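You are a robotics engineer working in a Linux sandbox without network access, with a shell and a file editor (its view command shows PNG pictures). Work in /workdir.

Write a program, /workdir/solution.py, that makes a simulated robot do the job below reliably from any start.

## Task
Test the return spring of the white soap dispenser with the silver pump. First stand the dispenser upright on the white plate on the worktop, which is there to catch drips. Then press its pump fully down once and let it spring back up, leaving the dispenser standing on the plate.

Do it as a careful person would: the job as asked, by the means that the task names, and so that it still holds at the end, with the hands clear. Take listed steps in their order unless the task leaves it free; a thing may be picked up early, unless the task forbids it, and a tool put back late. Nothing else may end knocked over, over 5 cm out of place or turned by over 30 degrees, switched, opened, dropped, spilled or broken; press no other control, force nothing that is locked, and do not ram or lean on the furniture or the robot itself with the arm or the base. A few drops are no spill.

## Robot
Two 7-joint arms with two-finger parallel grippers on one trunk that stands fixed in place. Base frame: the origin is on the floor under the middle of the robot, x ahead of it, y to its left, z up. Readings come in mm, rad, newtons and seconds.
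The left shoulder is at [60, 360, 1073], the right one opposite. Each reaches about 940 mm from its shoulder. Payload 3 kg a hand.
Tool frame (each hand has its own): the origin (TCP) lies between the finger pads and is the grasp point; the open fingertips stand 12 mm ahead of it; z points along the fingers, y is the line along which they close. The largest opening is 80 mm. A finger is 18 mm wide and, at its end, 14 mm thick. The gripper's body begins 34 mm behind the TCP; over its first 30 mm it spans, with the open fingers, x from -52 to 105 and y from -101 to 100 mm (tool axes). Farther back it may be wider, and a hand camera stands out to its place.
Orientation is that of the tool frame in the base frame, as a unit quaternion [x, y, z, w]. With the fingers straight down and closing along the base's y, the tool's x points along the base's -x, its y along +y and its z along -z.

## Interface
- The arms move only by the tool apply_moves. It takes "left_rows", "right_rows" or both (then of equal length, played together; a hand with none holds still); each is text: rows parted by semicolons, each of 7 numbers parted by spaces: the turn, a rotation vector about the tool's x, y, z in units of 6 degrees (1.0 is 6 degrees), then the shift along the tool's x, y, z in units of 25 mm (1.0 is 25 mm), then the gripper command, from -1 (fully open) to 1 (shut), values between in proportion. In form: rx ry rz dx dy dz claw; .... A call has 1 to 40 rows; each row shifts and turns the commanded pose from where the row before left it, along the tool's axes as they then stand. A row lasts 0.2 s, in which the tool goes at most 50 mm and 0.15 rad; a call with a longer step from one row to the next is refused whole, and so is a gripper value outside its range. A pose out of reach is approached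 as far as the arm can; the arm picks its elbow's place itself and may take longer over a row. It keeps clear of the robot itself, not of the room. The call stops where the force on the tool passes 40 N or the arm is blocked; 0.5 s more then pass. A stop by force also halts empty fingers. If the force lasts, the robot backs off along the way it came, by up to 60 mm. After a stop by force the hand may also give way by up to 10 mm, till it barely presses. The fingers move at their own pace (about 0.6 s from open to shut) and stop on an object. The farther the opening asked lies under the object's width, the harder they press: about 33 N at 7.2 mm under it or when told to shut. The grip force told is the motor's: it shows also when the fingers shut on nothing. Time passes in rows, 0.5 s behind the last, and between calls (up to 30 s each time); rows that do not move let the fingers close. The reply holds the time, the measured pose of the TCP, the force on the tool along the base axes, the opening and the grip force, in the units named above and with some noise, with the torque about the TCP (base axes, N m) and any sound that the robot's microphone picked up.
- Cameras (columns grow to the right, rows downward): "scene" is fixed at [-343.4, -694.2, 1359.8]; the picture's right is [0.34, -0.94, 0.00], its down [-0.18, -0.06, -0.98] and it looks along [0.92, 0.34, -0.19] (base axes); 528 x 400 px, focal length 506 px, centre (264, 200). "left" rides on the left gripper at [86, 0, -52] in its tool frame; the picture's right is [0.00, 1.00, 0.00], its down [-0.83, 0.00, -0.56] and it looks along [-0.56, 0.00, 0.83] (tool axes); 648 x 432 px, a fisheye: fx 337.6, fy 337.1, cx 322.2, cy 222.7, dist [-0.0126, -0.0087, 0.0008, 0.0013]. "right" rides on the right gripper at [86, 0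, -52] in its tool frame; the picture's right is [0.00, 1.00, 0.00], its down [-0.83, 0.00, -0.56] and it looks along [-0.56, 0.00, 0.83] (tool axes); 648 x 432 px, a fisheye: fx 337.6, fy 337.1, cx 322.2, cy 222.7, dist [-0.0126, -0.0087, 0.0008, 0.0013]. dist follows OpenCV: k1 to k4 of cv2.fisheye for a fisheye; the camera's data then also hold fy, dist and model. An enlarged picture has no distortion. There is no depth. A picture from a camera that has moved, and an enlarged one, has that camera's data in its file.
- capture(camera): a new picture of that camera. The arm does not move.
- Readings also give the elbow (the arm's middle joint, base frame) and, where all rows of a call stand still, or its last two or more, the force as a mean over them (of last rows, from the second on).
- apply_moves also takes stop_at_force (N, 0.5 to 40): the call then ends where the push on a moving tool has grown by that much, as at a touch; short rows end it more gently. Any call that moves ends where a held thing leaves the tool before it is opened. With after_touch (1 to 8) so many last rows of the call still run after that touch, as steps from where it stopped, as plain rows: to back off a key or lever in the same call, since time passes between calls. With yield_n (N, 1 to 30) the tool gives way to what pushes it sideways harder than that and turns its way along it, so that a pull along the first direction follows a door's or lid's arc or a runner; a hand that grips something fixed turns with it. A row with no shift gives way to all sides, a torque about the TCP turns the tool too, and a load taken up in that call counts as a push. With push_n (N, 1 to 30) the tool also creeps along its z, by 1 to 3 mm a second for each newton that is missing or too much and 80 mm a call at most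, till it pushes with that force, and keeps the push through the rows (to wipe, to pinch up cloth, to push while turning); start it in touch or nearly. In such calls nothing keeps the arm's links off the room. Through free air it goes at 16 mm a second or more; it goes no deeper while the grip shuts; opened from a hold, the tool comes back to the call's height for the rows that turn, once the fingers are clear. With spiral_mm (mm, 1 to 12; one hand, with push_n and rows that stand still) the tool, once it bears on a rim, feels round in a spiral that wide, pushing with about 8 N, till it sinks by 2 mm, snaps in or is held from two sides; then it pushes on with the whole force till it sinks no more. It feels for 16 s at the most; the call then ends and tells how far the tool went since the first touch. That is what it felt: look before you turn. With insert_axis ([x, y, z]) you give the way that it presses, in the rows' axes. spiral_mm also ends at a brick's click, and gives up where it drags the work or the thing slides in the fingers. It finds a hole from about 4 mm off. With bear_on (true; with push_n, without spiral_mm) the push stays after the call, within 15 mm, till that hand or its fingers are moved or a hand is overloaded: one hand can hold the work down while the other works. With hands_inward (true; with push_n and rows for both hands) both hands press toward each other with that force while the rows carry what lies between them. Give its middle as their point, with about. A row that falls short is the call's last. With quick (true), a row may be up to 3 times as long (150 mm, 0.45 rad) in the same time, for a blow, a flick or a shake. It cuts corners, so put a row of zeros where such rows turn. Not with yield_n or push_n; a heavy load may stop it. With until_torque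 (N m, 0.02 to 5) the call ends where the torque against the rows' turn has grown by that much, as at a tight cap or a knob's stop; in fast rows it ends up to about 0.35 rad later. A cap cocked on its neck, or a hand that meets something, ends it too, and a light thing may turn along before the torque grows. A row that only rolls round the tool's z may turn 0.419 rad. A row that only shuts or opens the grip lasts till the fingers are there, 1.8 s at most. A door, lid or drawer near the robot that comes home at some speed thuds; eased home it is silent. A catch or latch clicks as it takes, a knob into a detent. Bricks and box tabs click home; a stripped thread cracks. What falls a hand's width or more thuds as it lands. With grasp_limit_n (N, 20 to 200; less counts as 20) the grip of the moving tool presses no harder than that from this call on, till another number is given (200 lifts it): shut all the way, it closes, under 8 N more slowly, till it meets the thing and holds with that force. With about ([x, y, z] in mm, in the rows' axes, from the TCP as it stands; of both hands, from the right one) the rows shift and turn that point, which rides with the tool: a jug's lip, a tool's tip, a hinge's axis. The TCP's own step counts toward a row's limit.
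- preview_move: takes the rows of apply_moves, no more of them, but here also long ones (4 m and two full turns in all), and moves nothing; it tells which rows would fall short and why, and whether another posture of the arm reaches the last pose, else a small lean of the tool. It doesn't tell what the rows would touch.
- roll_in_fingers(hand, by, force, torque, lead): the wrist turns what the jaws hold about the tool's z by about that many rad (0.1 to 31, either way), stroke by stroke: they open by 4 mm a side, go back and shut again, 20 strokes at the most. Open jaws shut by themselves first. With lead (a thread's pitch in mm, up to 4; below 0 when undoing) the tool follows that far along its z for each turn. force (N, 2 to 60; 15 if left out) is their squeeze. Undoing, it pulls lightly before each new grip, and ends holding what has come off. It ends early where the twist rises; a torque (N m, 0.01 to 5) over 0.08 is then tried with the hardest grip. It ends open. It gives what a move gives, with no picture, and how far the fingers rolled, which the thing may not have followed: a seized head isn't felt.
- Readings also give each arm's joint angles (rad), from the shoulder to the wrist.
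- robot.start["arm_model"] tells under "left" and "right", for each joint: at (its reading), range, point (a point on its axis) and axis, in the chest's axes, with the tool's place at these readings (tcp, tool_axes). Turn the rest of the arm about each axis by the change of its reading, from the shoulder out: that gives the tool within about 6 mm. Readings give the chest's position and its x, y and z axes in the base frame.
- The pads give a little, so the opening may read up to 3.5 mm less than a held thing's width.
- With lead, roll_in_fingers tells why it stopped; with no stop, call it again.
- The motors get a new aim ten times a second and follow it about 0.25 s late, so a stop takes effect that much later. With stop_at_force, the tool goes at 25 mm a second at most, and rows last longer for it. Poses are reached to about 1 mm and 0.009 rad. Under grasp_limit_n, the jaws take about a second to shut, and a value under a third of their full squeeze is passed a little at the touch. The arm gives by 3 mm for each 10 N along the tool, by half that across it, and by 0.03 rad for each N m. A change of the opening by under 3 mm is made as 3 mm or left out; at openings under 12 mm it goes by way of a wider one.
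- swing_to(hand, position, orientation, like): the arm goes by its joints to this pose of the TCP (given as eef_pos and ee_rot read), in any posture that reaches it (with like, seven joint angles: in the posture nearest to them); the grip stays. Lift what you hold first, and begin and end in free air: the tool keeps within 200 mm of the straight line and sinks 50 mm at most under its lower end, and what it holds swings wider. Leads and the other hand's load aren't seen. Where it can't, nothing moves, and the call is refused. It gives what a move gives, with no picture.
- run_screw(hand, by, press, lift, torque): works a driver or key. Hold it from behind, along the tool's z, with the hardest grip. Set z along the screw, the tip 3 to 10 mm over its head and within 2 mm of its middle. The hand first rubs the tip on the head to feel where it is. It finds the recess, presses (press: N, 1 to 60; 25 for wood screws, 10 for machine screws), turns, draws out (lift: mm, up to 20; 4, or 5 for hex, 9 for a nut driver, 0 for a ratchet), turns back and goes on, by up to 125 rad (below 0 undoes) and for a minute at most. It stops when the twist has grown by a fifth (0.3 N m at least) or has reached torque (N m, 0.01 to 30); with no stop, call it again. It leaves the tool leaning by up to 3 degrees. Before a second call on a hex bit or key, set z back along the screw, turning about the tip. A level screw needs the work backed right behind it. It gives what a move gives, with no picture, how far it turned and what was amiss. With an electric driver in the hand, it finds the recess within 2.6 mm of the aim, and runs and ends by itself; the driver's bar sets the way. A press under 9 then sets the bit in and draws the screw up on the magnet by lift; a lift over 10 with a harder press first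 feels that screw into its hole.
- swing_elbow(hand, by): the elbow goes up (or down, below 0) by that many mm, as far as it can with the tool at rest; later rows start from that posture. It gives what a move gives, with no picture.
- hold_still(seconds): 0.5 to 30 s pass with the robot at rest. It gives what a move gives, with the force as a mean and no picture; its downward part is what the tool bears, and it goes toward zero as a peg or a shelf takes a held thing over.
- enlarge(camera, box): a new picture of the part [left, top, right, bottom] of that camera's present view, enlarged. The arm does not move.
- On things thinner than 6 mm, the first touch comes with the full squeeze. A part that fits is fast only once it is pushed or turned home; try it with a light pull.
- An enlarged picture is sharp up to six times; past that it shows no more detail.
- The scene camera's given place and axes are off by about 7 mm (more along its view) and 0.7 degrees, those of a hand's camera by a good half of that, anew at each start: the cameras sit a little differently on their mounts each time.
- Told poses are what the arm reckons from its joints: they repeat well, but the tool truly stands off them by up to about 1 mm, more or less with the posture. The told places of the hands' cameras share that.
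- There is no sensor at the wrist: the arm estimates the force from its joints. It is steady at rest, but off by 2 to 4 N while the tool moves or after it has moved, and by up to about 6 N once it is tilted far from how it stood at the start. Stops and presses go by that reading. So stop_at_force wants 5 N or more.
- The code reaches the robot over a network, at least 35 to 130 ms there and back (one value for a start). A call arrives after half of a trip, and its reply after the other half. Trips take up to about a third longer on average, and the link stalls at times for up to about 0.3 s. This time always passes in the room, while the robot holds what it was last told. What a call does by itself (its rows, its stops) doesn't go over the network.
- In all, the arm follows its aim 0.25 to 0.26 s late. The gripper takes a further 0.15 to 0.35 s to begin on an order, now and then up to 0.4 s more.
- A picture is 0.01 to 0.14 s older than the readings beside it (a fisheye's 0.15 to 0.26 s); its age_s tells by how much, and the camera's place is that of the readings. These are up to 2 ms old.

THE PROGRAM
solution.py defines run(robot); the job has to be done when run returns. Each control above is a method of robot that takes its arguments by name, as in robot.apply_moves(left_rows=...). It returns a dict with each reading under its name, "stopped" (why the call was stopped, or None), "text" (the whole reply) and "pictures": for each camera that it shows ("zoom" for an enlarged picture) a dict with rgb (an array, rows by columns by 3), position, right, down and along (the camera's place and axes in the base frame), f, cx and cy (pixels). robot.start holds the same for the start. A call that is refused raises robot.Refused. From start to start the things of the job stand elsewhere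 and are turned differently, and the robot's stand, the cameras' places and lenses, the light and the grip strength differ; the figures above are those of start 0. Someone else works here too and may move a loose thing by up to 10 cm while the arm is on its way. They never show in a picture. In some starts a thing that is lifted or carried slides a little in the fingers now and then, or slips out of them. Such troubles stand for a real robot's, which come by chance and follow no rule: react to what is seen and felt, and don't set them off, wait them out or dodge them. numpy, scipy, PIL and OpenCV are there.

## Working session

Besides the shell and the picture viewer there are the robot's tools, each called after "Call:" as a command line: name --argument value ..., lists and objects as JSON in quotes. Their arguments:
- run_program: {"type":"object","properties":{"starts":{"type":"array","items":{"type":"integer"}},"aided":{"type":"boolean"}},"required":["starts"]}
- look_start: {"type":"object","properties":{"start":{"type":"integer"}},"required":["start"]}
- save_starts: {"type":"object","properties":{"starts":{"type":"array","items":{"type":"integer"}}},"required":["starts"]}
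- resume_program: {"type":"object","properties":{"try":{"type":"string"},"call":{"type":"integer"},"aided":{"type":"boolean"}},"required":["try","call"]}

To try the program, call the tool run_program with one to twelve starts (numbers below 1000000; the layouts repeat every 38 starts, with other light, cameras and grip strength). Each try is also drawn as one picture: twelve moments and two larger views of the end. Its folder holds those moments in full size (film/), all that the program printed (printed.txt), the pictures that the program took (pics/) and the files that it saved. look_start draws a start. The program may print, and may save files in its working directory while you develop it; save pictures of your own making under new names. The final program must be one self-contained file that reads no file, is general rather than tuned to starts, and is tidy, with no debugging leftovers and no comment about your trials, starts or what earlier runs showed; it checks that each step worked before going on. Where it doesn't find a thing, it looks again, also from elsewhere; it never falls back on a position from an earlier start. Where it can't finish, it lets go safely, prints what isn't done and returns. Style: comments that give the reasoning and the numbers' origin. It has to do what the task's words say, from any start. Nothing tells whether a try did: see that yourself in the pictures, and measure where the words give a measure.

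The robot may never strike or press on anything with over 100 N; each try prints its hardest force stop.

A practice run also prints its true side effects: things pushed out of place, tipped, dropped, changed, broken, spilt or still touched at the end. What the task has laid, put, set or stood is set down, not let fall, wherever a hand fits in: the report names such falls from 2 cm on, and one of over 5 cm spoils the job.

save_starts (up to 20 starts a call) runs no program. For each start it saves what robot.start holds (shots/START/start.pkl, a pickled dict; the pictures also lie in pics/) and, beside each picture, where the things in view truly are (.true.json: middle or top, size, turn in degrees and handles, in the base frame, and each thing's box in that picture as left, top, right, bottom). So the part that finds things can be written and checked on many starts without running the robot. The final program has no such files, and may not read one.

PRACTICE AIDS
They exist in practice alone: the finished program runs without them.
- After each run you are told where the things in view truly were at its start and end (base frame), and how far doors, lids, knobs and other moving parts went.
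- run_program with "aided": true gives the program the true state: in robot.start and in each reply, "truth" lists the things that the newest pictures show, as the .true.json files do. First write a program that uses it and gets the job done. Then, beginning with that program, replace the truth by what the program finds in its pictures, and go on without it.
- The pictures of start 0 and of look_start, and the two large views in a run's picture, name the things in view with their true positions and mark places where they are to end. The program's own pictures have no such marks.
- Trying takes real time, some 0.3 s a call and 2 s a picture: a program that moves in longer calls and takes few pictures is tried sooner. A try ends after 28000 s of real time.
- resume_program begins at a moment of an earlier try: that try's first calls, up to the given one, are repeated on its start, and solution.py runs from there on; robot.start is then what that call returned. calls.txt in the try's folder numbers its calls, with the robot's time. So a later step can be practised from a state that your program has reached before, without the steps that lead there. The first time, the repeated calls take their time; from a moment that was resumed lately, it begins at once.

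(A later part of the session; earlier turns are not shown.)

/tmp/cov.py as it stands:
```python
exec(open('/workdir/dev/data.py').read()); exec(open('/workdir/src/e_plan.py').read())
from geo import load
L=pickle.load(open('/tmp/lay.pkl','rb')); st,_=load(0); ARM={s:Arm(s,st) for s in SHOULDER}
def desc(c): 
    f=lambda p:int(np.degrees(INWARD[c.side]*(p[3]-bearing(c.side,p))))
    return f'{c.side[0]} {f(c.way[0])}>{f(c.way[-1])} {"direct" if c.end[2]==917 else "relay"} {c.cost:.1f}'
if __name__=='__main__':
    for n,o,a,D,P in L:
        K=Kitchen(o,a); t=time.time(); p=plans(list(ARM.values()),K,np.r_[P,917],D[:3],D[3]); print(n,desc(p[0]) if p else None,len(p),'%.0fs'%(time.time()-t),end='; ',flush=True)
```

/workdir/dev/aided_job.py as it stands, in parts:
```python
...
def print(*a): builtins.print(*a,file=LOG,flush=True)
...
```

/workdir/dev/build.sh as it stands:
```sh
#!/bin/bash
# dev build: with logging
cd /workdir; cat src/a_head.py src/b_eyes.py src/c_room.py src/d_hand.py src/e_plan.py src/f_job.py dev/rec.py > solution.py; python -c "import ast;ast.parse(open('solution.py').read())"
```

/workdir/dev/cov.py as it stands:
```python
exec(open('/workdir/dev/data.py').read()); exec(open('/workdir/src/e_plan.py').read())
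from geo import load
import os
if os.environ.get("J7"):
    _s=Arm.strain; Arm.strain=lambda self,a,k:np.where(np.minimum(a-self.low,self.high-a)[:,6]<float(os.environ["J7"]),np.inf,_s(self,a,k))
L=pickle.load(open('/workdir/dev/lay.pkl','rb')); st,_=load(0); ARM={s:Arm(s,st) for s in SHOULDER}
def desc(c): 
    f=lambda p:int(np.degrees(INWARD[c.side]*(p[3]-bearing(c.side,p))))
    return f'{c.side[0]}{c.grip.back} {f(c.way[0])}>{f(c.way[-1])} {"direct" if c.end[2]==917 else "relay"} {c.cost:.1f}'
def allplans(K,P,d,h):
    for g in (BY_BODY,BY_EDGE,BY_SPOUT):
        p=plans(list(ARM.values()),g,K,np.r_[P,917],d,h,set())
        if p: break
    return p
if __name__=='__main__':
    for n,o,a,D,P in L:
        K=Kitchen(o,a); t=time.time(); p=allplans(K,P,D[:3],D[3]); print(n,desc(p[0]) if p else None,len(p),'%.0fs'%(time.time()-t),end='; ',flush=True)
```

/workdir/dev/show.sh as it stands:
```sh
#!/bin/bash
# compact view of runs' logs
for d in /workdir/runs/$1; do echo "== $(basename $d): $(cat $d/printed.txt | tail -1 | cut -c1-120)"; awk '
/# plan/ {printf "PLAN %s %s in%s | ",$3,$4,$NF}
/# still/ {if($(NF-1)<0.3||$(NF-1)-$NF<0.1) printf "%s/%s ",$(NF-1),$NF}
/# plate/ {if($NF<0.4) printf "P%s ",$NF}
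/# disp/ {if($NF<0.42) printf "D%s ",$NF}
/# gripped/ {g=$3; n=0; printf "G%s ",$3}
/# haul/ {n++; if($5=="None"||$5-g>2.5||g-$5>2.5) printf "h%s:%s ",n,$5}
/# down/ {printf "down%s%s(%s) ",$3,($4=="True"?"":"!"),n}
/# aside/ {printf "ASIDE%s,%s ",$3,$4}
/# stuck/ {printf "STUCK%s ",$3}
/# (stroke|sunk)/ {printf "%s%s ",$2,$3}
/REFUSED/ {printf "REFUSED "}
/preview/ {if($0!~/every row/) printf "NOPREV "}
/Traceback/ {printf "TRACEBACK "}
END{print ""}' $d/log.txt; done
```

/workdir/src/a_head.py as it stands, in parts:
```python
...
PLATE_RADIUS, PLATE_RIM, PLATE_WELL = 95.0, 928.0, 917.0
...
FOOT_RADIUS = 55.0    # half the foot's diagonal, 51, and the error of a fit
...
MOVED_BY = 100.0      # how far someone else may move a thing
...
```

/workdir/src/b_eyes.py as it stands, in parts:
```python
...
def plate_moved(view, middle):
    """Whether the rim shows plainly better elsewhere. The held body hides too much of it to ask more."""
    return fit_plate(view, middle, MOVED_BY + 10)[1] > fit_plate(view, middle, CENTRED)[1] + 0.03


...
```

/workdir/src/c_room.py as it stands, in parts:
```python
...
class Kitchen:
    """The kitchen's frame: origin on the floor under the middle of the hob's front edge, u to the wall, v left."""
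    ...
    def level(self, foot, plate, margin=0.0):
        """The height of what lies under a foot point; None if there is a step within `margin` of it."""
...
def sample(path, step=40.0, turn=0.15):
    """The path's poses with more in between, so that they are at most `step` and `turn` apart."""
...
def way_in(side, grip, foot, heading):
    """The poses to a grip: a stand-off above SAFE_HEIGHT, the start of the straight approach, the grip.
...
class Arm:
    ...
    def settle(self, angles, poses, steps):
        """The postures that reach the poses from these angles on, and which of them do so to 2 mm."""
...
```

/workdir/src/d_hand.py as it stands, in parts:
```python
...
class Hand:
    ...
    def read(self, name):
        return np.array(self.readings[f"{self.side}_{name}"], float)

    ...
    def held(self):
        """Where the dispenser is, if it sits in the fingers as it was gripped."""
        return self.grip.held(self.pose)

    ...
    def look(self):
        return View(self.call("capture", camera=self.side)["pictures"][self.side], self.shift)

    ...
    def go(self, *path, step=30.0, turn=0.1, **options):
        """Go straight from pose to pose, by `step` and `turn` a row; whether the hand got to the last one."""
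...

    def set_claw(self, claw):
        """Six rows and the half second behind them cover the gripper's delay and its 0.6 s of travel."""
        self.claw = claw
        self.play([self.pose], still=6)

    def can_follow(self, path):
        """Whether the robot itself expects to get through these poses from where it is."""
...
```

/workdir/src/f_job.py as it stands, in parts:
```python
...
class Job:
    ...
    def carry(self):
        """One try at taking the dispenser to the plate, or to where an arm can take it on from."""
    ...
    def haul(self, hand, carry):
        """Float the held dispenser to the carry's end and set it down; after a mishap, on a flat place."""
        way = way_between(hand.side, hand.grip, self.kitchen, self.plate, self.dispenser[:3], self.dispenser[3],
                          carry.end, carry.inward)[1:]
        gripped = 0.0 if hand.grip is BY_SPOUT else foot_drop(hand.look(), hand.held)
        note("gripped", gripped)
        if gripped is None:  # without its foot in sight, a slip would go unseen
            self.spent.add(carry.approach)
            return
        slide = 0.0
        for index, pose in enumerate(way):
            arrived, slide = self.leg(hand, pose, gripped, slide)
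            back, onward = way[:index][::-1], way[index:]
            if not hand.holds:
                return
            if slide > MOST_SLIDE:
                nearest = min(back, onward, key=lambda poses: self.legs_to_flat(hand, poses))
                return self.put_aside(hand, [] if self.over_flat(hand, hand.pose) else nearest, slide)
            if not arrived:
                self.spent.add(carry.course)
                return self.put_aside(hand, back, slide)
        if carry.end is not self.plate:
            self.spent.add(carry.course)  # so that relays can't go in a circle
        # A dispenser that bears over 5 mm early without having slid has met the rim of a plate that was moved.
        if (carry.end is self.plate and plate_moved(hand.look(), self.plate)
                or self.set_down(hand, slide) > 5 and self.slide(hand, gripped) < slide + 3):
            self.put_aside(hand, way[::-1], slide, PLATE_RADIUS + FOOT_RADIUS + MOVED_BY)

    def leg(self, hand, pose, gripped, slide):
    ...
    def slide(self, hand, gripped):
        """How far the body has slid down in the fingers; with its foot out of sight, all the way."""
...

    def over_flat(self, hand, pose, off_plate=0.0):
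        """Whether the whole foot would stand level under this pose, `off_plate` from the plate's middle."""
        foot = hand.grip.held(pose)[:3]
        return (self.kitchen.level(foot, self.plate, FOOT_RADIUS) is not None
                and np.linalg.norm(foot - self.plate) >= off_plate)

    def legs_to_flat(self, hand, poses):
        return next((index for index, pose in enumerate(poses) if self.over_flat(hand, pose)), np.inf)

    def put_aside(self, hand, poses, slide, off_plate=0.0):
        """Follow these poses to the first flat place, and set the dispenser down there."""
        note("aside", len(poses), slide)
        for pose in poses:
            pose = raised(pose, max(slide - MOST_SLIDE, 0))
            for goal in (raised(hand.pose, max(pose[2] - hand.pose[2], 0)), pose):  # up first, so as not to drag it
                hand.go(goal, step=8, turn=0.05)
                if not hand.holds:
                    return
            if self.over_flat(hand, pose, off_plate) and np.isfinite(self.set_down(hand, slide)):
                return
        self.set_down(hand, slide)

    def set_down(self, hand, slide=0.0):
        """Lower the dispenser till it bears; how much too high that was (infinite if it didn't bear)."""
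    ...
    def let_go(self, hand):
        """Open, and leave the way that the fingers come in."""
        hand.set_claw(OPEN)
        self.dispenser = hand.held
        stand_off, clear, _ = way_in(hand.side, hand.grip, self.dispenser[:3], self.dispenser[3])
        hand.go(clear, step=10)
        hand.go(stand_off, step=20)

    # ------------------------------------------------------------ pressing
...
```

```bash
cd /workdir && cat > /tmp/m.py <<'E'
__name__='x'
exec(open('/workdir/dev/cov.py').read())
for n,o,a,D,P in L:
  K=Kitchen(o,a); c=allplans(K,P,D[:3],D[3])[0]; A=ARM[c.side]; q=c.posture[None]; Q=[q[0]]
  for p in sample([*way_in(c.side,c.grip,D[:3],c.way[0,3]),*c.way,*c.way_out],30,.1):
    q,ok=A.settle(q,p[None],8); Q.append(q[0])
  Q=np.array(Q); print(n,desc(c),'start',Q[0],'stops',np.minimum(Q-A.low,A.high-Q).min(0),'jump %.2f'%np.abs(np.diff(Q,axis=0)).max(), 'q6 %.2f q2 %.2f'%(np.abs(Q[:,5]).min(),np.abs(Q[:,1]).min()))
E
OMP_NUM_THREADS=1 python /tmp/m.py
```

```text
shot0 r17 -68>-15 direct 1.1 start [ 0.48  0.18 -0.71  1.86 -0.73  1.17  1.78] stops [1.98 0.7  2.14 0.88 1.46 0.75 0.07] jump 0.15 q6 0.18 q2 0.18
shot1 r17 13>45 direct 1.0 start [-1.07 -0.54  0.64  2.56  1.12  0.52 -1.1 ] stops [1.79 0.78 1.75 0.47 0.37 0.67 0.91] jump 0.32 q6 0.09 q2 0.00
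shot2 l17 -7>-67 direct 3.1 start [ 1.53 -0.25 -1.13  2.3  -1.04  0.28  0.94] stops [1.21 0.59 0.63 0.16 1.82 0.2  0.7 ] jump 0.31 q6 0.01 q2 0.07
shot3 r17 37>20 relay 3.5 start [ 0.11  0.1   0.2   1.98  0.9   0.67 -1.41] stops [2.18 0.68 2.56 0.83 1.6  0.83 1.85] jump 0.16 q6 0.25 q2 0.10
shot4 r17 16>20 direct 0.5 start [ 0.07 -0.06 -0.61  2.24  0.74  0.27 -0.96] stops [1.93 0.9  2.21 0.8  0.82 0.84 1.48] jump 0.31 q6 0.26 q2 0.04
shot5 l17 -39>-66 relay 4.3 start [ 0.84  0.31 -0.21  1.71 -0.8   0.71  1.34] stops [1.93 0.81 2.36 1.03 1.85 1.13 0.17] jump 0.10 q6 0.56 q2 0.13
shot6 r17 41>20 direct 0.4 start [-0.29 -0.18 -0.44  2.27  0.88  0.7  -1.51] stops [1.91 0.8  2.37 0.77 1.1  0.84 1.51] jump 0.14 q6 0.26 q2 0.00
shot7 r17 56>20 direct 0.7 start [ 0.07  0.08 -0.81  1.98  0.96  1.06 -1.74] stops [1.67 0.61 2.05 0.71 1.23 0.98 1.6 ] jump 0.18 q6 0.40 q2 0.08
shot8 r17 53>20 direct 0.4 start [ 0.25 -0.05 -0.94  2.1   0.88  0.94 -1.68] stops [1.7  1.02 1.89 0.88 1.09 0.95 1.55] jump 0.19 q6 0.37 q2 0.05
shot9 l17 -11>-66 relay 4.5 start [-0.31  0.26  0.71  1.92 -0.89  0.35  0.89] stops [2.43 0.79 2.15 0.94 1.22 0.83 0.23] jump 0.18 q6 0.25 q2 0.26
shot10 l17 -53>-67 direct 2.2 start [ 0.68  0.39 -0.26  1.57 -0.76  0.96  1.51] stops [0.75 0.76 0.16 0.15 1.63 1.22 0.  ] jump 0.24 q6 0.64 q2 0.27
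shot11 l17 -4>-15 relay 5.9 start [-0.13  0.35  0.67  1.83 -0.77  0.31  0.65] stops [0.51 0.69 0.49 0.24 0.62 0.58 0.  ] jump 0.21 q6 0.01 q2 0.35
shot12 l17 -8>-66 relay 3.2 start [-0.38  0.27  0.71  1.92 -0.83  0.31  0.79] stops [2.48 0.8  2.15 1.09 1.27 0.74 0.11] jump 0.17 q6 0.17 q2 0.21
shot13 r17 76>20 relay 3.9 start [-0.14 -0.1  -0.41  2.08  0.57  1.25 -1.85] stops [2.37 1.39 2.4  0.57 0.91 0.84 1.36] jump 0.21 q6 0.26 q2 0.00
shot14 r17 -50>-40 direct 0.8 start [ 0.63  0.07 -0.75  2.01 -0.87  0.88  1.6 ] stops [1.65 0.96 2.02 1.02 1.62 1.08 0.09] jump 0.10 q6 0.50 q2 0.07
shot15 r17 81>20 direct 0.3 start [-0.34  0.32 -0.63  1.65  0.94  1.54 -2.03] stops [1.95 0.99 2.23 1.03 1.38 0.83 1.53] jump 0.14 q6 0.25 q2 0.11
shot16 r17 25>45 direct 0.8 start [-1.43 -0.72  0.65  2.55  0.92  0.99 -1.18] stops [1.43 1.01 1.72 0.27 0.78 0.89 1.35] jump 0.19 q6 0.31 q2 0.00
shot17 r17 39>20 direct 0.4 start [ 0.38  0.03 -0.96  2.07  0.97  0.73 -1.5 ] stops [1.82 1.03 1.9  0.72 1.01 0.86 1.6 ] jump 0.24 q6 0.29 q2 0.02
shot18 r17 101>-15 direct 2.5 start [-0.81  0.42 -0.22  1.42  0.74  1.77 -2.18] stops [1.25 0.35 1.95 0.43 1.22 0.49 1.45] jump 0.34 q6 0.01 q2 0.30
shot19 r17 98>45 direct 0.4 start [-0.67  0.46 -0.2   1.37  0.76  1.74 -2.12] stops [2.09 0.76 2.42 0.73 1.62 1.16 1.47] jump 0.17 q6 0.58 q2 0.00
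shot20 l17 0>20 relay 5.1 start [ 0.8   0.18 -0.44  2.03  0.28  0.17 -0.22] stops [0.36 0.87 0.36 0.39 2.23 0.19 2.29] jump 0.23 q6 0.02 q2 0.18
shot21 r17 101>20 direct 0.4 start [-0.64  0.39 -0.24  1.46  0.73  1.76 -2.19] stops [2.13 0.88 2.43 0.87 1.47 0.71 1.4 ] jump 0.13 q6 0.13 q2 0.13
shot22 r17 18>20 relay 3.4 start [-0.26 -0.39  0.04  2.57  0.88  0.33 -1.09] stops [2.46 1.33 2.65 0.47 0.77 0.78 1.39] jump 0.27 q6 0.21 q2 0.02
shot23 r17 57>20 direct 0.4 start [ 0.07  0.09 -0.8   1.97  0.96  1.09 -1.76] stops [1.84 1.03 2.06 0.98 1.21 0.89 1.58] jump 0.17 q6 0.32 q2 0.08
shot24 r17 90>20 direct 0.3 start [-0.4  -0.02 -0.42  1.96  0.48  1.38 -2.  ] stops [2.24 1.05 2.4  0.8  1.3  0.74 1.26] jump 0.15 q6 0.17 q2 0.02
shot25 r17 -61>-40 relay 4.2 start [ 1.56  0.45 -1.89  2.2  -0.4   0.87  1.49] stops [0.21 0.96 0.49 0.59 2.03 0.66 0.31] jump 0.22 q6 0.09 q2 0.40
shot26 r17 102>45 direct 0.4 start [-0.99  0.2   0.12  1.69  0.49  1.57 -2.15] stops [1.8  1.03 2.15 0.95 1.79 1.06 1.33] jump 0.09 q6 0.48 q2 0.08
shot27 r17 71>20 direct 0.4 start [-0.17 -0.19 -0.44  2.17  0.49  1.16 -1.72] stops [1.99 1.07 2.28 0.76 1.28 0.78 1.36] jump 0.15 q6 0.20 q2 0.01
```

```bash
cd /workdir && python - <<'E'
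s=open('src/f_job.py').read()
def rep(old,new):
    global s
    assert old in s, old; s=s.replace(old,new)
rep("""                return self.put_aside(hand, [] if self.over_flat(hand, hand.pose) else nearest, slide)
""","""                return self.put_aside(hand, [] if self.can_put_down(hand) else nearest, slide)
""")
rep("""        if carry.end is not self.plate:
            self.spent.add(carry.course)  # so that relays can't go in a circle
        # A dispenser that bears over 5 mm early without having slid has met the rim of a plate that was moved.
        if (carry.end is self.plate and plate_moved(hand.look(), self.plate)
                or self.set_down(hand, slide) > 5 and self.slide(hand, gripped) < slide + 3):
            self.put_aside(hand, way[::-1], slide, PLATE_RADIUS + FOOT_RADIUS + MOVED_BY)
""","""        cornered = not self.can_leave(hand)
        if cornered or carry.end is not self.plate:  # a relay is made once, so that they can't go in a circle
            self.spent.add(carry.course)
        if cornered:
            return self.put_aside(hand, way[::-1], slide)
        # A dispenser that bears over 5 mm early without having slid has met the rim of a plate that was moved.
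        if (carry.end is self.plate and plate_moved(hand.look(), self.plate)
                or self.set_down(hand, slide) > 5 and self.slide(hand, gripped) < slide + 3):
            self.put_aside(hand, way[::-1], slide, PLATE_RADIUS + FOOT_RADIUS + MOVED_BY)
""")
rep("""    def over_flat(self, hand, pose, off_plate=0.0):
        \"\"\"Whether the whole foot would stand level under this pose, `off_plate` from the plate's middle.\"\"\"
        foot = hand.grip.held(pose)[:3]
        return (self.kitchen.level(foot, self.plate, FOOT_RADIUS) is not None
                and np.linalg.norm(foot - self.plate) >= off_plate)

    def legs_to_flat(self, hand, poses):
        return next((index for index, pose in enumerate(poses) if self.over_flat(hand, pose)), np.inf)

    def put_aside(self, hand, poses, slide, off_plate=0.0):
        \"\"\"Follow these poses to the first flat place, and set the dispenser down there.\"\"\"
""","""    def is_flat(self, foot):
        return self.kitchen.level(foot, self.plate, FOOT_RADIUS) is not None

    def legs_to_flat(self, hand, poses):
        return next((index for index, pose in enumerate(poses) if self.is_flat(hand.grip.held(pose)[:3])), np.inf)

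    def can_leave(self, hand):
        \"\"\"Whether the joints, as they have really come to stand, let the hand go down here and draw out.\"\"\"
        foot, heading = hand.held[:3], hand.held[3]
        foot[2] = self.kitchen.level(foot, self.plate)
        return hand.can_follow(way_in(hand.side, hand.grip, foot, heading)[::-1])

    def can_put_down(self, hand, off_plate=0.0):
        foot = hand.held[:3]
        return self.is_flat(foot) and np.linalg.norm(foot - self.plate) >= off_plate and self.can_leave(hand)

    def put_aside(self, hand, poses, slide, off_plate=0.0):
        \"\"\"Follow these poses to the first fit place, `off_plate` from the plate's middle, and set it down there.\"\"\"
""")
rep("if self.over_flat(hand, pose, off_plate) and np.isfinite(self.set_down(hand, slide)):","if self.can_put_down(hand, off_plate) and np.isfinite(self.set_down(hand, slide)):")
rep("""        hand.go(clear, step=10)
        hand.go(stand_off, step=20)
""","""        hand.edge_to(clear, step=10)
        hand.edge_to(stand_off, step=20)
""")
open('src/f_job.py','w').write(s)
s=open('src/d_hand.py').read()
rep("""    def set_claw(self, claw):""","""    def edge_to(self, pose, step):
        \"\"\"Go to a pose, or as near as the joints allow: a row that falls short ends its call, yet gains ground.\"\"\"
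        for _ in range(30):
            before = self.pose
            if self.go(pose, step=step) or self.readings["stopped"] or np.linalg.norm((self.pose - before)[:3]) < 1:
                return

    def set_claw(self, claw):""")
open('src/d_hand.py','w').write(s)
E
dev/build.sh; grep -n "over_flat" src/*; awk 'length>120{print FILENAME": "FNR": "length}' src/*
```

```text
(no output)
```

Call:
run_program --starts '[116,154,192,117,119,163,172,177]' --aided true

```text
start 116: the program ran to its end; ended at 265 s after 160 calls; force stops 0; side effects: none; picture: runs/023_start116/film.png
truly, at the start (base frame, mm): soap dispenser middle [767.0, 47.0, 974.0], turned 73.0 degrees; side plate middle [206.0, 774.0, 919.0], turned 45.0 degrees; soap pump middle [779.0, 44.0, 1067.0], slid to -0.0 (shut 0.0, open 13.0)
truly, at the end (base frame, mm): soap dispenser middle [207.0, 774.0, 981.0], turned -135.0 degrees; side plate middle [207.0, 774.0, 919.0], turned 45.0 degrees; soap pump middle [198.0, 782.0, 1074.0], slid to -0.0 (shut 0.0, open 13.0); front left ring key middle [465.0, 468.0, 916.0], slid to -0.0 (shut 0.0, open 2.0); front right ring key middle [501.0, 433.0, 916.0], slid to -0.0 (shut 0.0, open 2.0); back left ring key middle [536.0, 397.0, 916.0], slid to -0.0 (shut 0.0, open 2.0); back right ring key middle [571.0, 362.0, 916.0], slid to -0.0 (shut 0.0, open 2.0)
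truly, parts that move: soap pump slides from 0 (shut) to 13 (open) mm: -0 at the start, -0 to 13 on the way, -0 at the end; kettle lid turns from 0 (shut) to 80 (open) degrees: -0 at the start, -0 to -0 on the way, -0 at the end; front left ring key slides from 0 (shut) to 2 (open) mm: -0 at the start, -0 to -0 on the way, -0 at the end; front right ring key slides from 0 (shut) to 2 (open) mm: -0 at the start, -0 to -0 on the way, -0 at the end; back left ring key slides from 0 (shut) to 2 (open) mm: -0 at the start, -0 to -0 on the way, -0 at the end; back right ring key slides from 0 (shut) to 2 (open) mm: -0 at the start, -0 to -0 on the way, -0 at the end; hob minus key slides from 0 (shut) to 2 (open) mm: -0 at the start, -0 to -0 on the way, -0 at the end; hob plus key slides from 0 (shut) to 2 (open) mm: -0 at the start, -0 to -0 on the way, -0 at the end
Done: the dispenser stands on the plate; its pump was pressed fully once and sprang back.

start 154: the program ran to its end; ended at 197 s after 128 calls; force stops 0; side effects: none; picture: runs/023_start154/film.png
truly, at the start (base frame, mm): soap dispenser middle [767.0, 48.0, 974.0], turned 73.0 degrees; side plate middle [206.0, 774.0, 919.0], turned 45.0 degrees; soap pump middle [779.0, 44.0, 1067.0], slid to -0.0 (shut 0.0, open 13.0)
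truly, at the end (base frame, mm): soap dispenser middle [205.0, 771.0, 981.0], turned -129.0 degrees; side plate middle [206.0, 774.0, 919.0], turned 45.0 degrees; soap pump middle [196.0, 778.0, 1074.0], slid to -0.0 (shut 0.0, open 13.0); front left ring key middle [465.0, 468.0, 916.0], slid to -0.0 (shut 0.0, open 2.0); front right ring key middle [500.0, 433.0, 916.0], slid to -0.0 (shut 0.0, open 2.0); back left ring key middle [536.0, 398.0, 916.0], slid to -0.0 (shut 0.0, open 2.0); back right ring key middle [571.0, 362.0, 916.0], slid to -0.0 (shut 0.0, open 2.0)
truly, parts that move: soap pump slides from 0 (shut) to 13 (open) mm: -0 at the start, -0 to 13 on the way, -0 at the end; kettle lid turns from 0 (shut) to 80 (open) degrees: -0 at the start, -0 to -0 on the way, -0 at the end; front left ring key slides from 0 (shut) to 2 (open) mm: -0 at the start, -0 to -0 on the way, -0 at the end; front right ring key slides from 0 (shut) to 2 (open) mm: -0 at the start, -0 to -0 on the way, -0 at the end; back left ring key slides from 0 (shut) to 2 (open) mm: -0 at the start, -0 to -0 on the way, -0 at the end; back right ring key slides from 0 (shut) to 2 (open) mm: -0 at the start, -0 to -0 on the way, -0 at the end; hob minus key slides from 0 (shut) to 2 (open) mm: -0 at the start, -0 to -0 on the way, -0 at the end; hob plus key slides from 0 (shut) to 2 (open) mm: -0 at the start, -0 to -0 on the way, -0 at the end
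Done: the dispenser stands on the plate; its pump was pressed fully once and sprang back.

start 192: the program ran to its end; ended at 415 s after 265 calls; force stops 0; side effects: none; picture: runs/023_start192/film.png
truly, at the start (base frame, mm): soap dispenser middle [767.0, 47.0, 974.0], turned 73.0 degrees; side plate middle [206.0, 774.0, 919.0], turned 45.0 degrees; soap pump middle [779.0, 44.0, 1067.0], slid to -0.0 (shut 0.0, open 13.0); front left ring key middle [465.0, 468.0, 916.0], slid to -0.0 (shut 0.0, open 2.0); front right ring key middle [501.0, 433.0, 916.0], slid to -0.0 (shut 0.0, open 2.0)
truly, at the end (base frame, mm): soap dispenser middle [205.0, 772.0, 981.0], turned -135.0 degrees; side plate middle [207.0, 774.0, 919.0], turned 45.0 degrees; soap pump middle [197.0, 780.0, 1074.0], slid to -0.0 (shut 0.0, open 13.0); front left ring key middle [465.0, 468.0, 916.0], slid to -0.0 (shut 0.0, open 2.0); front right ring key middle [501.0, 433.0, 916.0], slid to -0.0 (shut 0.0, open 2.0); back left ring key middle [536.0, 397.0, 916.0], slid to -0.0 (shut 0.0, open 2.0); back right ring key middle [571.0, 362.0, 916.0], slid to -0.0 (shut 0.0, open 2.0)
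truly, parts that move: soap pump slides from 0 (shut) to 13 (open) mm: -0 at the start, -0 to 13 on the way, -0 at the end; front left ring key slides from 0 (shut) to 2 (open) mm: -0 at the start, -0 to -0 on the way, -0 at the end; front right ring key slides from 0 (shut) to 2 (open) mm: -0 at the start, -0 to -0 on the way, -0 at the end; microwave power dial turns from 0 (shut) to 120 (open) degrees: 120 at the start, 120 to 120 on the way, 120 at the end; kettle lid turns from 0 (shut) to 80 (open) degrees: -0 at the start, -0 to -0 on the way, -0 at the end; back left ring key slides from 0 (shut) to 2 (open) mm: -0 at the start, -0 to -0 on the way, -0 at the end; back right ring key slides from 0 (shut) to 2 (open) mm: -0 at the start, -0 to -0 on the way, -0 at the end; hob minus key slides from 0 (shut) to 2 (open) mm: -0 at the start, -0 to -0 on the way, -0 at the end
Done: the dispenser stands on the plate; its pump was pressed fully once and sprang back.

start 117: the program ran to its end; ended at 302 s after 185 calls; force stops 0; side effects: none; picture: runs/023_start117/film.png
truly, at the start (base frame, mm): soap dispenser middle [795.0, 2.0, 974.0], turned 153.0 degrees; side plate middle [288.0, 716.0, 919.0], turned -127.0 degrees; soap pump middle [801.0, 13.0, 1067.0], slid to -0.0 (shut 0.0, open 13.0); front left ring key middle [465.0, 397.0, 916.0], slid to -0.0 (shut 0.0, open 2.0); front right ring key middle [501.0, 362.0, 916.0], slid to -0.0 (shut 0.0, open 2.0); back left ring key middle [536.0, 327.0, 916.0], slid to -0.0 (shut 0.0, open 2.0); back right ring key middle [571.0, 291.0, 916.0], slid to -0.0 (shut 0.0, open 2.0); hob plus key middle [656.0, 206.0, 916.0], slid to -0.0 (shut 0.0, open 2.0); hob power key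 middle [699.0, 164.0, 916.0], slid to -0.0 (shut 0.0, open 2.0); hob minus key middle [628.0, 235.0, 916.0], slid to -0.0 (shut 0.0, open 2.0)
truly, at the end (base frame, mm): soap dispenser middle [288.0, 713.0, 981.0], turned -147.0 degrees; side plate middle [289.0, 716.0, 919.0], turned -127.0 degrees; soap pump middle [282.0, 724.0, 1074.0], slid to -0.0 (shut 0.0, open 13.0); front left ring key middle [465.0, 397.0, 916.0], slid to -0.0 (shut 0.0, open 2.0); front right ring key middle [501.0, 362.0, 916.0], slid to -0.0 (shut 0.0, open 2.0); back left ring key middle [536.0, 327.0, 916.0], slid to -0.0 (shut 0.0, open 2.0); back right ring key middle [571.0, 291.0, 916.0], slid to -0.0 (shut 0.0, open 2.0)
truly, parts that move: soap pump slides from 0 (shut) to 13 (open) mm: -0 at the start, -0 to 13 on the way, -0 at the end; front left ring key slides from 0 (shut) to 2 (open) mm: -0 at the start, -0 to -0 on the way, -0 at the end; front right ring key slides from 0 (shut) to 2 (open) mm: -0 at the start, -0 to -0 on the way, -0 at the end; back left ring key slides from 0 (shut) to 2 (open) mm: -0 at the start, -0 to -0 on the way, -0 at the end; back right ring key slides from 0 (shut) to 2 (open) mm: -0 at the start, -0 to -0 on the way, -0 at the end; hob plus key slides from 0 (shut) to 2 (open) mm: -0 at the start, -0 to -0 on the way, -0 at the end; hob power key slides from 0 (shut) to 2 (open) mm: -0 at the start, -0 to -0 on the way, -0 at the end; hob minus key slides from 0 (shut) to 2 (open) mm: -0 at the start, -0 to -0 on the way, -0 at the end
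Done: the dispenser stands on the plate; its pump was pressed fully once and sprang back.

start 119: the program ran to its end; ended at 376 s after 226 calls; force stops 0; side effects: none; picture: runs/023_start119/film.png
truly, at the start (base frame, mm): soap dispenser middle [834.0, -65.0, 974.0], turned 100.0 degrees; side plate middle [166.0, 701.0, 919.0], turned -36.0 degrees; soap pump middle [846.0, -63.0, 1067.0], slid to -0.0 (shut 0.0, open 13.0); front left ring key middle [465.0, 397.0, 916.0], slid to -0.0 (shut 0.0, open 2.0); front right ring key middle [501.0, 362.0, 916.0], slid to -0.0 (shut 0.0, open 2.0); back left ring key middle [536.0, 327.0, 916.0], slid to -0.0 (shut 0.0, open 2.0); back right ring key middle [571.0, 291.0, 916.0], slid to -0.0 (shut 0.0, open 2.0)
truly, at the end (base frame, mm): soap dispenser middle [161.0, 702.0, 981.0], turned 138.0 degrees; side plate middle [166.0, 701.0, 919.0], turned -36.0 degrees; soap pump middle [169.0, 711.0, 1074.0], slid to -0.0 (shut 0.0, open 13.0); front left ring key middle [465.0, 397.0, 916.0], slid to -0.0 (shut 0.0, open 2.0); front right ring key middle [501.0, 362.0, 916.0], slid to -0.0 (shut 0.0, open 2.0); back left ring key middle [536.0, 327.0, 916.0], slid to -0.0 (shut 0.0, open 2.0); back right ring key middle [571.0, 291.0, 916.0], slid to -0.0 (shut 0.0, open 2.0)
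truly, parts that move: soap pump slides from 0 (shut) to 13 (open) mm: -0 at the start, -0 to 13 on the way, -0 at the end; front left ring key slides from 0 (shut) to 2 (open) mm: -0 at the start, -0 to -0 on the way, -0 at the end; front right ring key slides from 0 (shut) to 2 (open) mm: -0 at the start, -0 to -0 on the way, -0 at the end; back left ring key slides from 0 (shut) to 2 (open) mm: -0 at the start, -0 to -0 on the way, -0 at the end; back right ring key slides from 0 (shut) to 2 (open) mm: -0 at the start, -0 to -0 on the way, -0 at the end; kettle lid turns from 0 (shut) to 80 (open) degrees: -0 at the start, -0 to -0 on the way, -0 at the end; hob power key slides from 0 (shut) to 2 (open) mm: -0 at the start, -0 to -0 on the way, -0 at the end; hob plus key slides from 0 (shut) to 2 (open) mm: -0 at the start, -0 to -0 on the way, -0 at the end
Done: the dispenser stands on the plate; its pump was pressed fully once and sprang back.

start 163: the program ran to its end; ended at 476 s after 273 calls; force stops 0; side effects: none; picture: runs/023_start163/film.png
truly, at the start (base frame, mm): soap dispenser middle [859.0, -81.0, 974.0], turned 66.0 degrees; side plate middle [142.0, 698.0, 919.0], turned 88.0 degrees; soap pump middle [870.0, -86.0, 1067.0], slid to -0.0 (shut 0.0, open 13.0); back left ring key middle [501.0, 362.0, 916.0], slid to -0.0 (shut 0.0, open 2.0); front right ring key middle [465.0, 397.0, 916.0], slid to -0.0 (shut 0.0, open 2.0); back right ring key middle [536.0, 327.0, 916.0], slid to -0.0 (shut 0.0, open 2.0)
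truly, at the end (base frame, mm): soap dispenser middle [140.0, 697.0, 981.0], turned 141.0 degrees; side plate middle [142.0, 698.0, 919.0], turned 88.0 degrees; soap pump middle [148.0, 706.0, 1074.0], slid to -0.0 (shut 0.0, open 13.0); front left ring key middle [430.0, 433.0, 916.0], slid to -0.0 (shut 0.0, open 2.0); front right ring key middle [465.0, 397.0, 916.0], slid to -0.0 (shut 0.0, open 2.0); back left ring key middle [501.0, 362.0, 916.0], slid to -0.0 (shut 0.0, open 2.0); back right ring key middle [536.0, 327.0, 916.0], slid to -0.0 (shut 0.0, open 2.0)
truly, parts that move: soap pump slides from 0 (shut) to 13 (open) mm: -0 at the start, -0 to 13 on the way, -0 at the end; back left ring key slides from 0 (shut) to 2 (open) mm: -0 at the start, -0 to -0 on the way, -0 at the end; front right ring key slides from 0 (shut) to 2 (open) mm: -0 at the start, -0 to -0 on the way, -0 at the end; back right ring key slides from 0 (shut) to 2 (open) mm: -0 at the start, -0 to -0 on the way, -0 at the end; front left ring key slides from 0 (shut) to 2 (open) mm: -0 at the start, -0 to -0 on the way, -0 at the end; kettle lid turns from 0 (shut) to 80 (open) degrees: -0 at the start, -0 to -0 on the way, -0 at the end; oven function dial turns from 0 (shut) to 180 (open) degrees: 0 at the start, 0 to 0 on the way, 0 at the end; kettle drawer slides from 0 (shut) to 404 (open) mm: 0 at the start, 0 to 0 on the way, 0 at the end
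Done: the dispenser stands on the plate; its pump was pressed fully once and sprang back.

start 172: the program ran to its end; ended at 385 s after 212 calls; force stops 0; side effects: none; picture: runs/023_start172/film.png
truly, at the start (base frame, mm): soap dispenser middle [884.0, 62.0, 974.0], turned 70.0 degrees; side plate middle [269.0, 664.0, 919.0], turned 58.0 degrees; soap pump middle [895.0, 58.0, 1067.0], slid to -0.0 (shut 0.0, open 13.0); front left ring key middle [465.0, 397.0, 916.0], slid to -0.0 (shut 0.0, open 2.0); front right ring key middle [501.0, 362.0, 916.0], slid to -0.0 (shut 0.0, open 2.0); back left ring key middle [536.0, 327.0, 916.0], slid to -0.0 (shut 0.0, open 2.0); back right ring key middle [571.0, 291.0, 916.0], slid to -0.0 (shut 0.0, open 2.0)
truly, at the end (base frame, mm): soap dispenser middle [269.0, 663.0, 981.0], turned 121.0 degrees; side plate middle [269.0, 664.0, 919.0], turned 58.0 degrees; soap pump middle [279.0, 669.0, 1074.0], slid to -0.0 (shut 0.0, open 13.0); front left ring key middle [465.0, 397.0, 916.0], slid to -0.0 (shut 0.0, open 2.0); front right ring key middle [501.0, 362.0, 916.0], slid to -0.0 (shut 0.0, open 2.0); back left ring key middle [536.0, 327.0, 916.0], slid to -0.0 (shut 0.0, open 2.0); back right ring key middle [571.0, 291.0, 916.0], slid to -0.0 (shut 0.0, open 2.0)
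truly, parts that move: soap pump slides from 0 (shut) to 13 (open) mm: -0 at the start, -0 to 13 on the way, -0 at the end; front left ring key slides from 0 (shut) to 2 (open) mm: -0 at the start, -0 to -0 on the way, -0 at the end; front right ring key slides from 0 (shut) to 2 (open) mm: -0 at the start, -0 to -0 on the way, -0 at the end; back left ring key slides from 0 (shut) to 2 (open) mm: -0 at the start, -0 to -0 on the way, -0 at the end; back right ring key slides from 0 (shut) to 2 (open) mm: -0 at the start, -0 to -0 on the way, -0 at the end; kettle lid turns from 0 (shut) to 80 (open) degrees: -0 at the start, -0 to -0 on the way, -0 at the end; hob power key slides from 0 (shut) to 2 (open) mm: -0 at the start, -0 to -0 on the way, -0 at the end; hob plus key slides from 0 (shut) to 2 (open) mm: -0 at the start, -0 to -0 on the way, -0 at the end
Done: the dispenser stands on the plate; its pump was pressed fully once and sprang back.

start 177: the program ran to its end; ended at 244 s after 168 calls; force stops 0; side effects: none; picture: runs/023_start177/film.png
truly, at the start (base frame, mm): soap dispenser middle [639.0, -696.0, 974.0], turned -90.0 degrees; side plate middle [708.0, 373.0, 919.0], turned 99.0 degrees; soap pump middle [627.0, -696.0, 1067.0], slid to -0.0 (shut 0.0, open 13.0); front left ring key middle [610.0, -48.0, 916.0], slid to -0.0 (shut 0.0, open 2.0); front right ring key middle [610.0, -98.0, 916.0], slid to -0.0 (shut 0.0, open 2.0); back left ring key middle [610.0, -148.0, 916.0], slid to -0.0 (shut 0.0, open 2.0)
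truly, at the end (base frame, mm): soap dispenser middle [706.0, 369.0, 981.0], turned 65.0 degrees; side plate middle [708.0, 373.0, 919.0], turned 99.0 degrees; soap pump middle [717.0, 364.0, 1074.0], slid to -0.0 (shut 0.0, open 13.0)
truly, parts that move: soap pump slides from 0 (shut) to 13 (open) mm: -0 at the start, -0 to 13 on the way, -0 at the end; front left ring key slides from 0 (shut) to 2 (open) mm: -0 at the start, -0 to -0 on the way, -0 at the end; front right ring key slides from 0 (shut) to 2 (open) mm: -0 at the start, -0 to -0 on the way, -0 at the end; back left ring key slides from 0 (shut) to 2 (open) mm: -0 at the start, -0 to -0 on the way, -0 at the end; kettle lid turns from 0 (shut) to 80 (open) degrees: -0 at the start, -0 to -0 on the way, -0 at the end; hob power key slides from 0 (shut) to 2 (open) mm: -0 at the start, -0 to -0 on the way, -0 at the end; hob plus key slides from 0 (shut) to 2 (open) mm: -0 at the start, -0 to -0 on the way, -0 at the end; hob minus key slides from 0 (shut) to 2 (open) mm: -0 at the start, -0 to -0 on the way, -0 at the end
Done: the dispenser stands on the plate; its pump was pressed fully once and sprang back.
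```

```bash
cd /workdir && cat > dev/audit.py <<'E'
import re,glob,sys,ast,numpy as np
for d in sorted(sum((glob.glob('/workdir/runs/'+p) for p in sys.argv[1:]),[])):
    try: T=open(d+'/log.txt').read().split('\n')
    except Exception: continue
    last=None; out=[]; mt=0
    for l in T:
        m=re.match(r'(\d+) (\w+) (\S+) (\w) (\[.*?\]) F (\[.*?\]) gap (\S+) \| D (\[.*?\]) (\S+) (\S+) P (\[.*?\]) pump (\S+) ?(.*)',l)
        if not m: continue
        n,kind=m[1],m[2]; gap=float(m[7]); D=np.array(ast.literal_eval(m[8])); yaw=float(m[9]); tilt=float(m[10]); P=np.array(ast.literal_eval(m[11])); F=np.linalg.norm(ast.literal_eval(m[6]))
        mt=max(mt,tilt)
        if last:
            dd=np.linalg.norm(D-last[1]); dy=abs((yaw-last[2]+180)%360-180)
            free=lambda g:g>78.5 or g<3
            if free(gap) and free(last[0]) and (dd>2.3 or dy>1.5): out.append(f'{n}{kind[0]}:{"MOVE" if dd>45 else "KNOCK"}{dd:.0f}/{dy:.0f}')
            if not free(gap) and free(last[0]) and (dd>5 or dy>5): out.append(f'{n}:grip{dd:.0f}/{dy:.0f}')
            if free(gap) and not free(last[0]) and (dd>2.5 or dy>3): out.append(f'{n}:open{dd:.0f}/{dy:.0f}')
            if len(P)==2 and len(last[3])==2 and np.linalg.norm(P-last[3])>1.5: out.append(f'{n}:plate{np.linalg.norm(P-last[3]):.0f}')
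            if F>14 and gap>3: out.append(f'{n}:F{F:.0f}')
            if m[13].strip() and 'changed by as much' not in m[13]: out.append(f'{n}:"{m[13][:50]}"')
        last=(gap,D,yaw,P)
    print(d.split('/')[-1],'tilt',mt,*out)
E
python dev/audit.py '01[5-9]*' '02[013]*'; dev/show.sh '023*' | grep -v ==
```

```text
015_start40 tilt 1.0 16a:MOVE93/2
015_start41 tilt 1.0
015_start43 tilt 1.0
015_start47 tilt 1.0
015_start48 tilt 0 16a:MOVE65/0
015_start78 tilt 1.0 86:"stopped (left hand): the arm was blocked; the comm"
016_start42 tilt 1.0
016_start43 tilt 1.0 182:"stopped (left hand): the arm was blocked; the comm"
016_start44 tilt 1.0
016_start45 tilt 1.0
016_start46 tilt 1.0
016_start48 tilt 0 18a:MOVE61/2
016_start52 tilt 1.0
016_start53 tilt 0 21a:MOVE96/4
017_start48 tilt 1.0
017_start53 tilt 1.0
018_start47 tilt 1.0
018_start53 tilt 0
018_start59 tilt 1.0
019_start54 tilt 1.0
019_start55 tilt 1.0
019_start57 tilt 1.0
020_start123 tilt 1.0
020_start124 tilt 1.0 48a:MOVE69/1
020_start125 tilt 1.0
020_start126 tilt 1.0
020_start127 tilt 1.0
020_start132 tilt 1.0 107a:KNOCK28/22 108a:KNOCK24/12
020_start134 tilt 1.0 22a:MOVE90/2
020_start136 tilt 1.0
020_start139 tilt 3.0 89a:MOVE96/2 133:open3/0
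021_start114 tilt 0
021_start115 tilt 1.0
021_start116 tilt 1.0 88s:KNOCK6/6 88:plate4
021_start127 tilt 6.0 35:open5/1
021_start132 tilt 1.0 19a:MOVE76/3
021_start136 tilt 1.0
023_start116 tilt 1.0
023_start117 tilt 1.0 71a:MOVE83/1
023_start119 tilt 1.0 23a:MOVE76/1
023_start154 tilt 2.0
023_start163 tilt 1.0 22a:MOVE91/2
023_start172 tilt 1.0 17a:MOVE86/3
023_start177 tilt 1.0
023_start192 tilt 2.0
PLAN left17 3.26 in20.00 | PLAN left17 3.27 in20.00 | 0.32/0.28 G3.50 down0.84(11) PLAN left17 1.06 in-65.00 | G0.75 down0.03(17) stroke13.44 sunk-0.00 
REFUSED D0.33 PLAN right17 3.53 in20.00 | PLAN right17 3.56 in20.00 | 0.36/0.30 G0.25 down-0.33(9) PLAN left17 1.49 in-65.00 | 0.16/0.53 D0.14 PLAN left17 1.01 in-65.00 | G-0.25 down-2.37(20) stroke12.79 sunk-1.00 
D0.26 PLAN left17 4.27 in-65.00 | PLAN left17 4.43 in-65.00 | PLAN left17 4.45 in-65.00 | -0.00/0.45 D0.12 D0.30 PLAN right17 4.56 in-15.00 | G0.75 down0.13(15) PLAN left17 2.17 in-65.00 | 0.42/0.33 G-2.75 h14:9.50 ASIDE13,12.25 down-11.50(14) PLAN left17 2.61 in-65.00 | G0.50 down0.39(6) stroke13.24 sunk-1.00 
PLAN left17 2.59 in-65.00 | 0.29/0.18 0.28/0.17 0.36/0.27 G3.50 down1.48(28) stroke14.14 sunk-1.00 
D0.35 PLAN left17 6.35 in-15.00 | 0.42/0.38 0.13/0.20 D0.10 D0.41 PLAN right17 11.87 in20.00 | G0.50 down-0.07(5) D0.41 PLAN left17 11.82 in45.00 | 0.37/0.32 0.40/0.39 G2.00 down-0.24(13) PLAN left17 4.29 in100.00 | G1.25 down0.14(6) PLAN left17 2.69 in-65.00 | G1.50 down0.45(18) stroke13.34 sunk2.00 
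D0.39 PLAN left17 5.04 in20.00 | 0.06/0.36 D0.11 D0.35 PLAN right17 4.14 in20.00 | G-0.25 h2:None ASIDE0,22.31 down0.00(2) PLAN right17 4.14 in20.00 | 0.33/0.27 G1.00 down0.46(3) PLAN left17 2.23 in-65.00 | PLAN left17 2.28 in-65.00 | G0.25 down0.01(23) stroke13.24 sunk1.00 
PLAN right17 3.79 in-40.00 | 0.38/0.29 G0.25 down-0.30(14) PLAN left17 1.60 in-65.00 | G-0.75 down-2.26(19) stroke12.49 sunk2.00 
PLAN left17 3.04 in-65.00 | 0.31/0.23 0.29/0.20 0.41/0.35 G0.25 NOPREV ASIDE27,0.00 NOPREV NOPREV down-0.95(29) PLAN left17 2.83 in20.00 | G1.00 down-0.04(10) PLAN left17 1.13 in-65.00 | G0.25 down-0.95(19) stroke13.24 sunk4.00 
```

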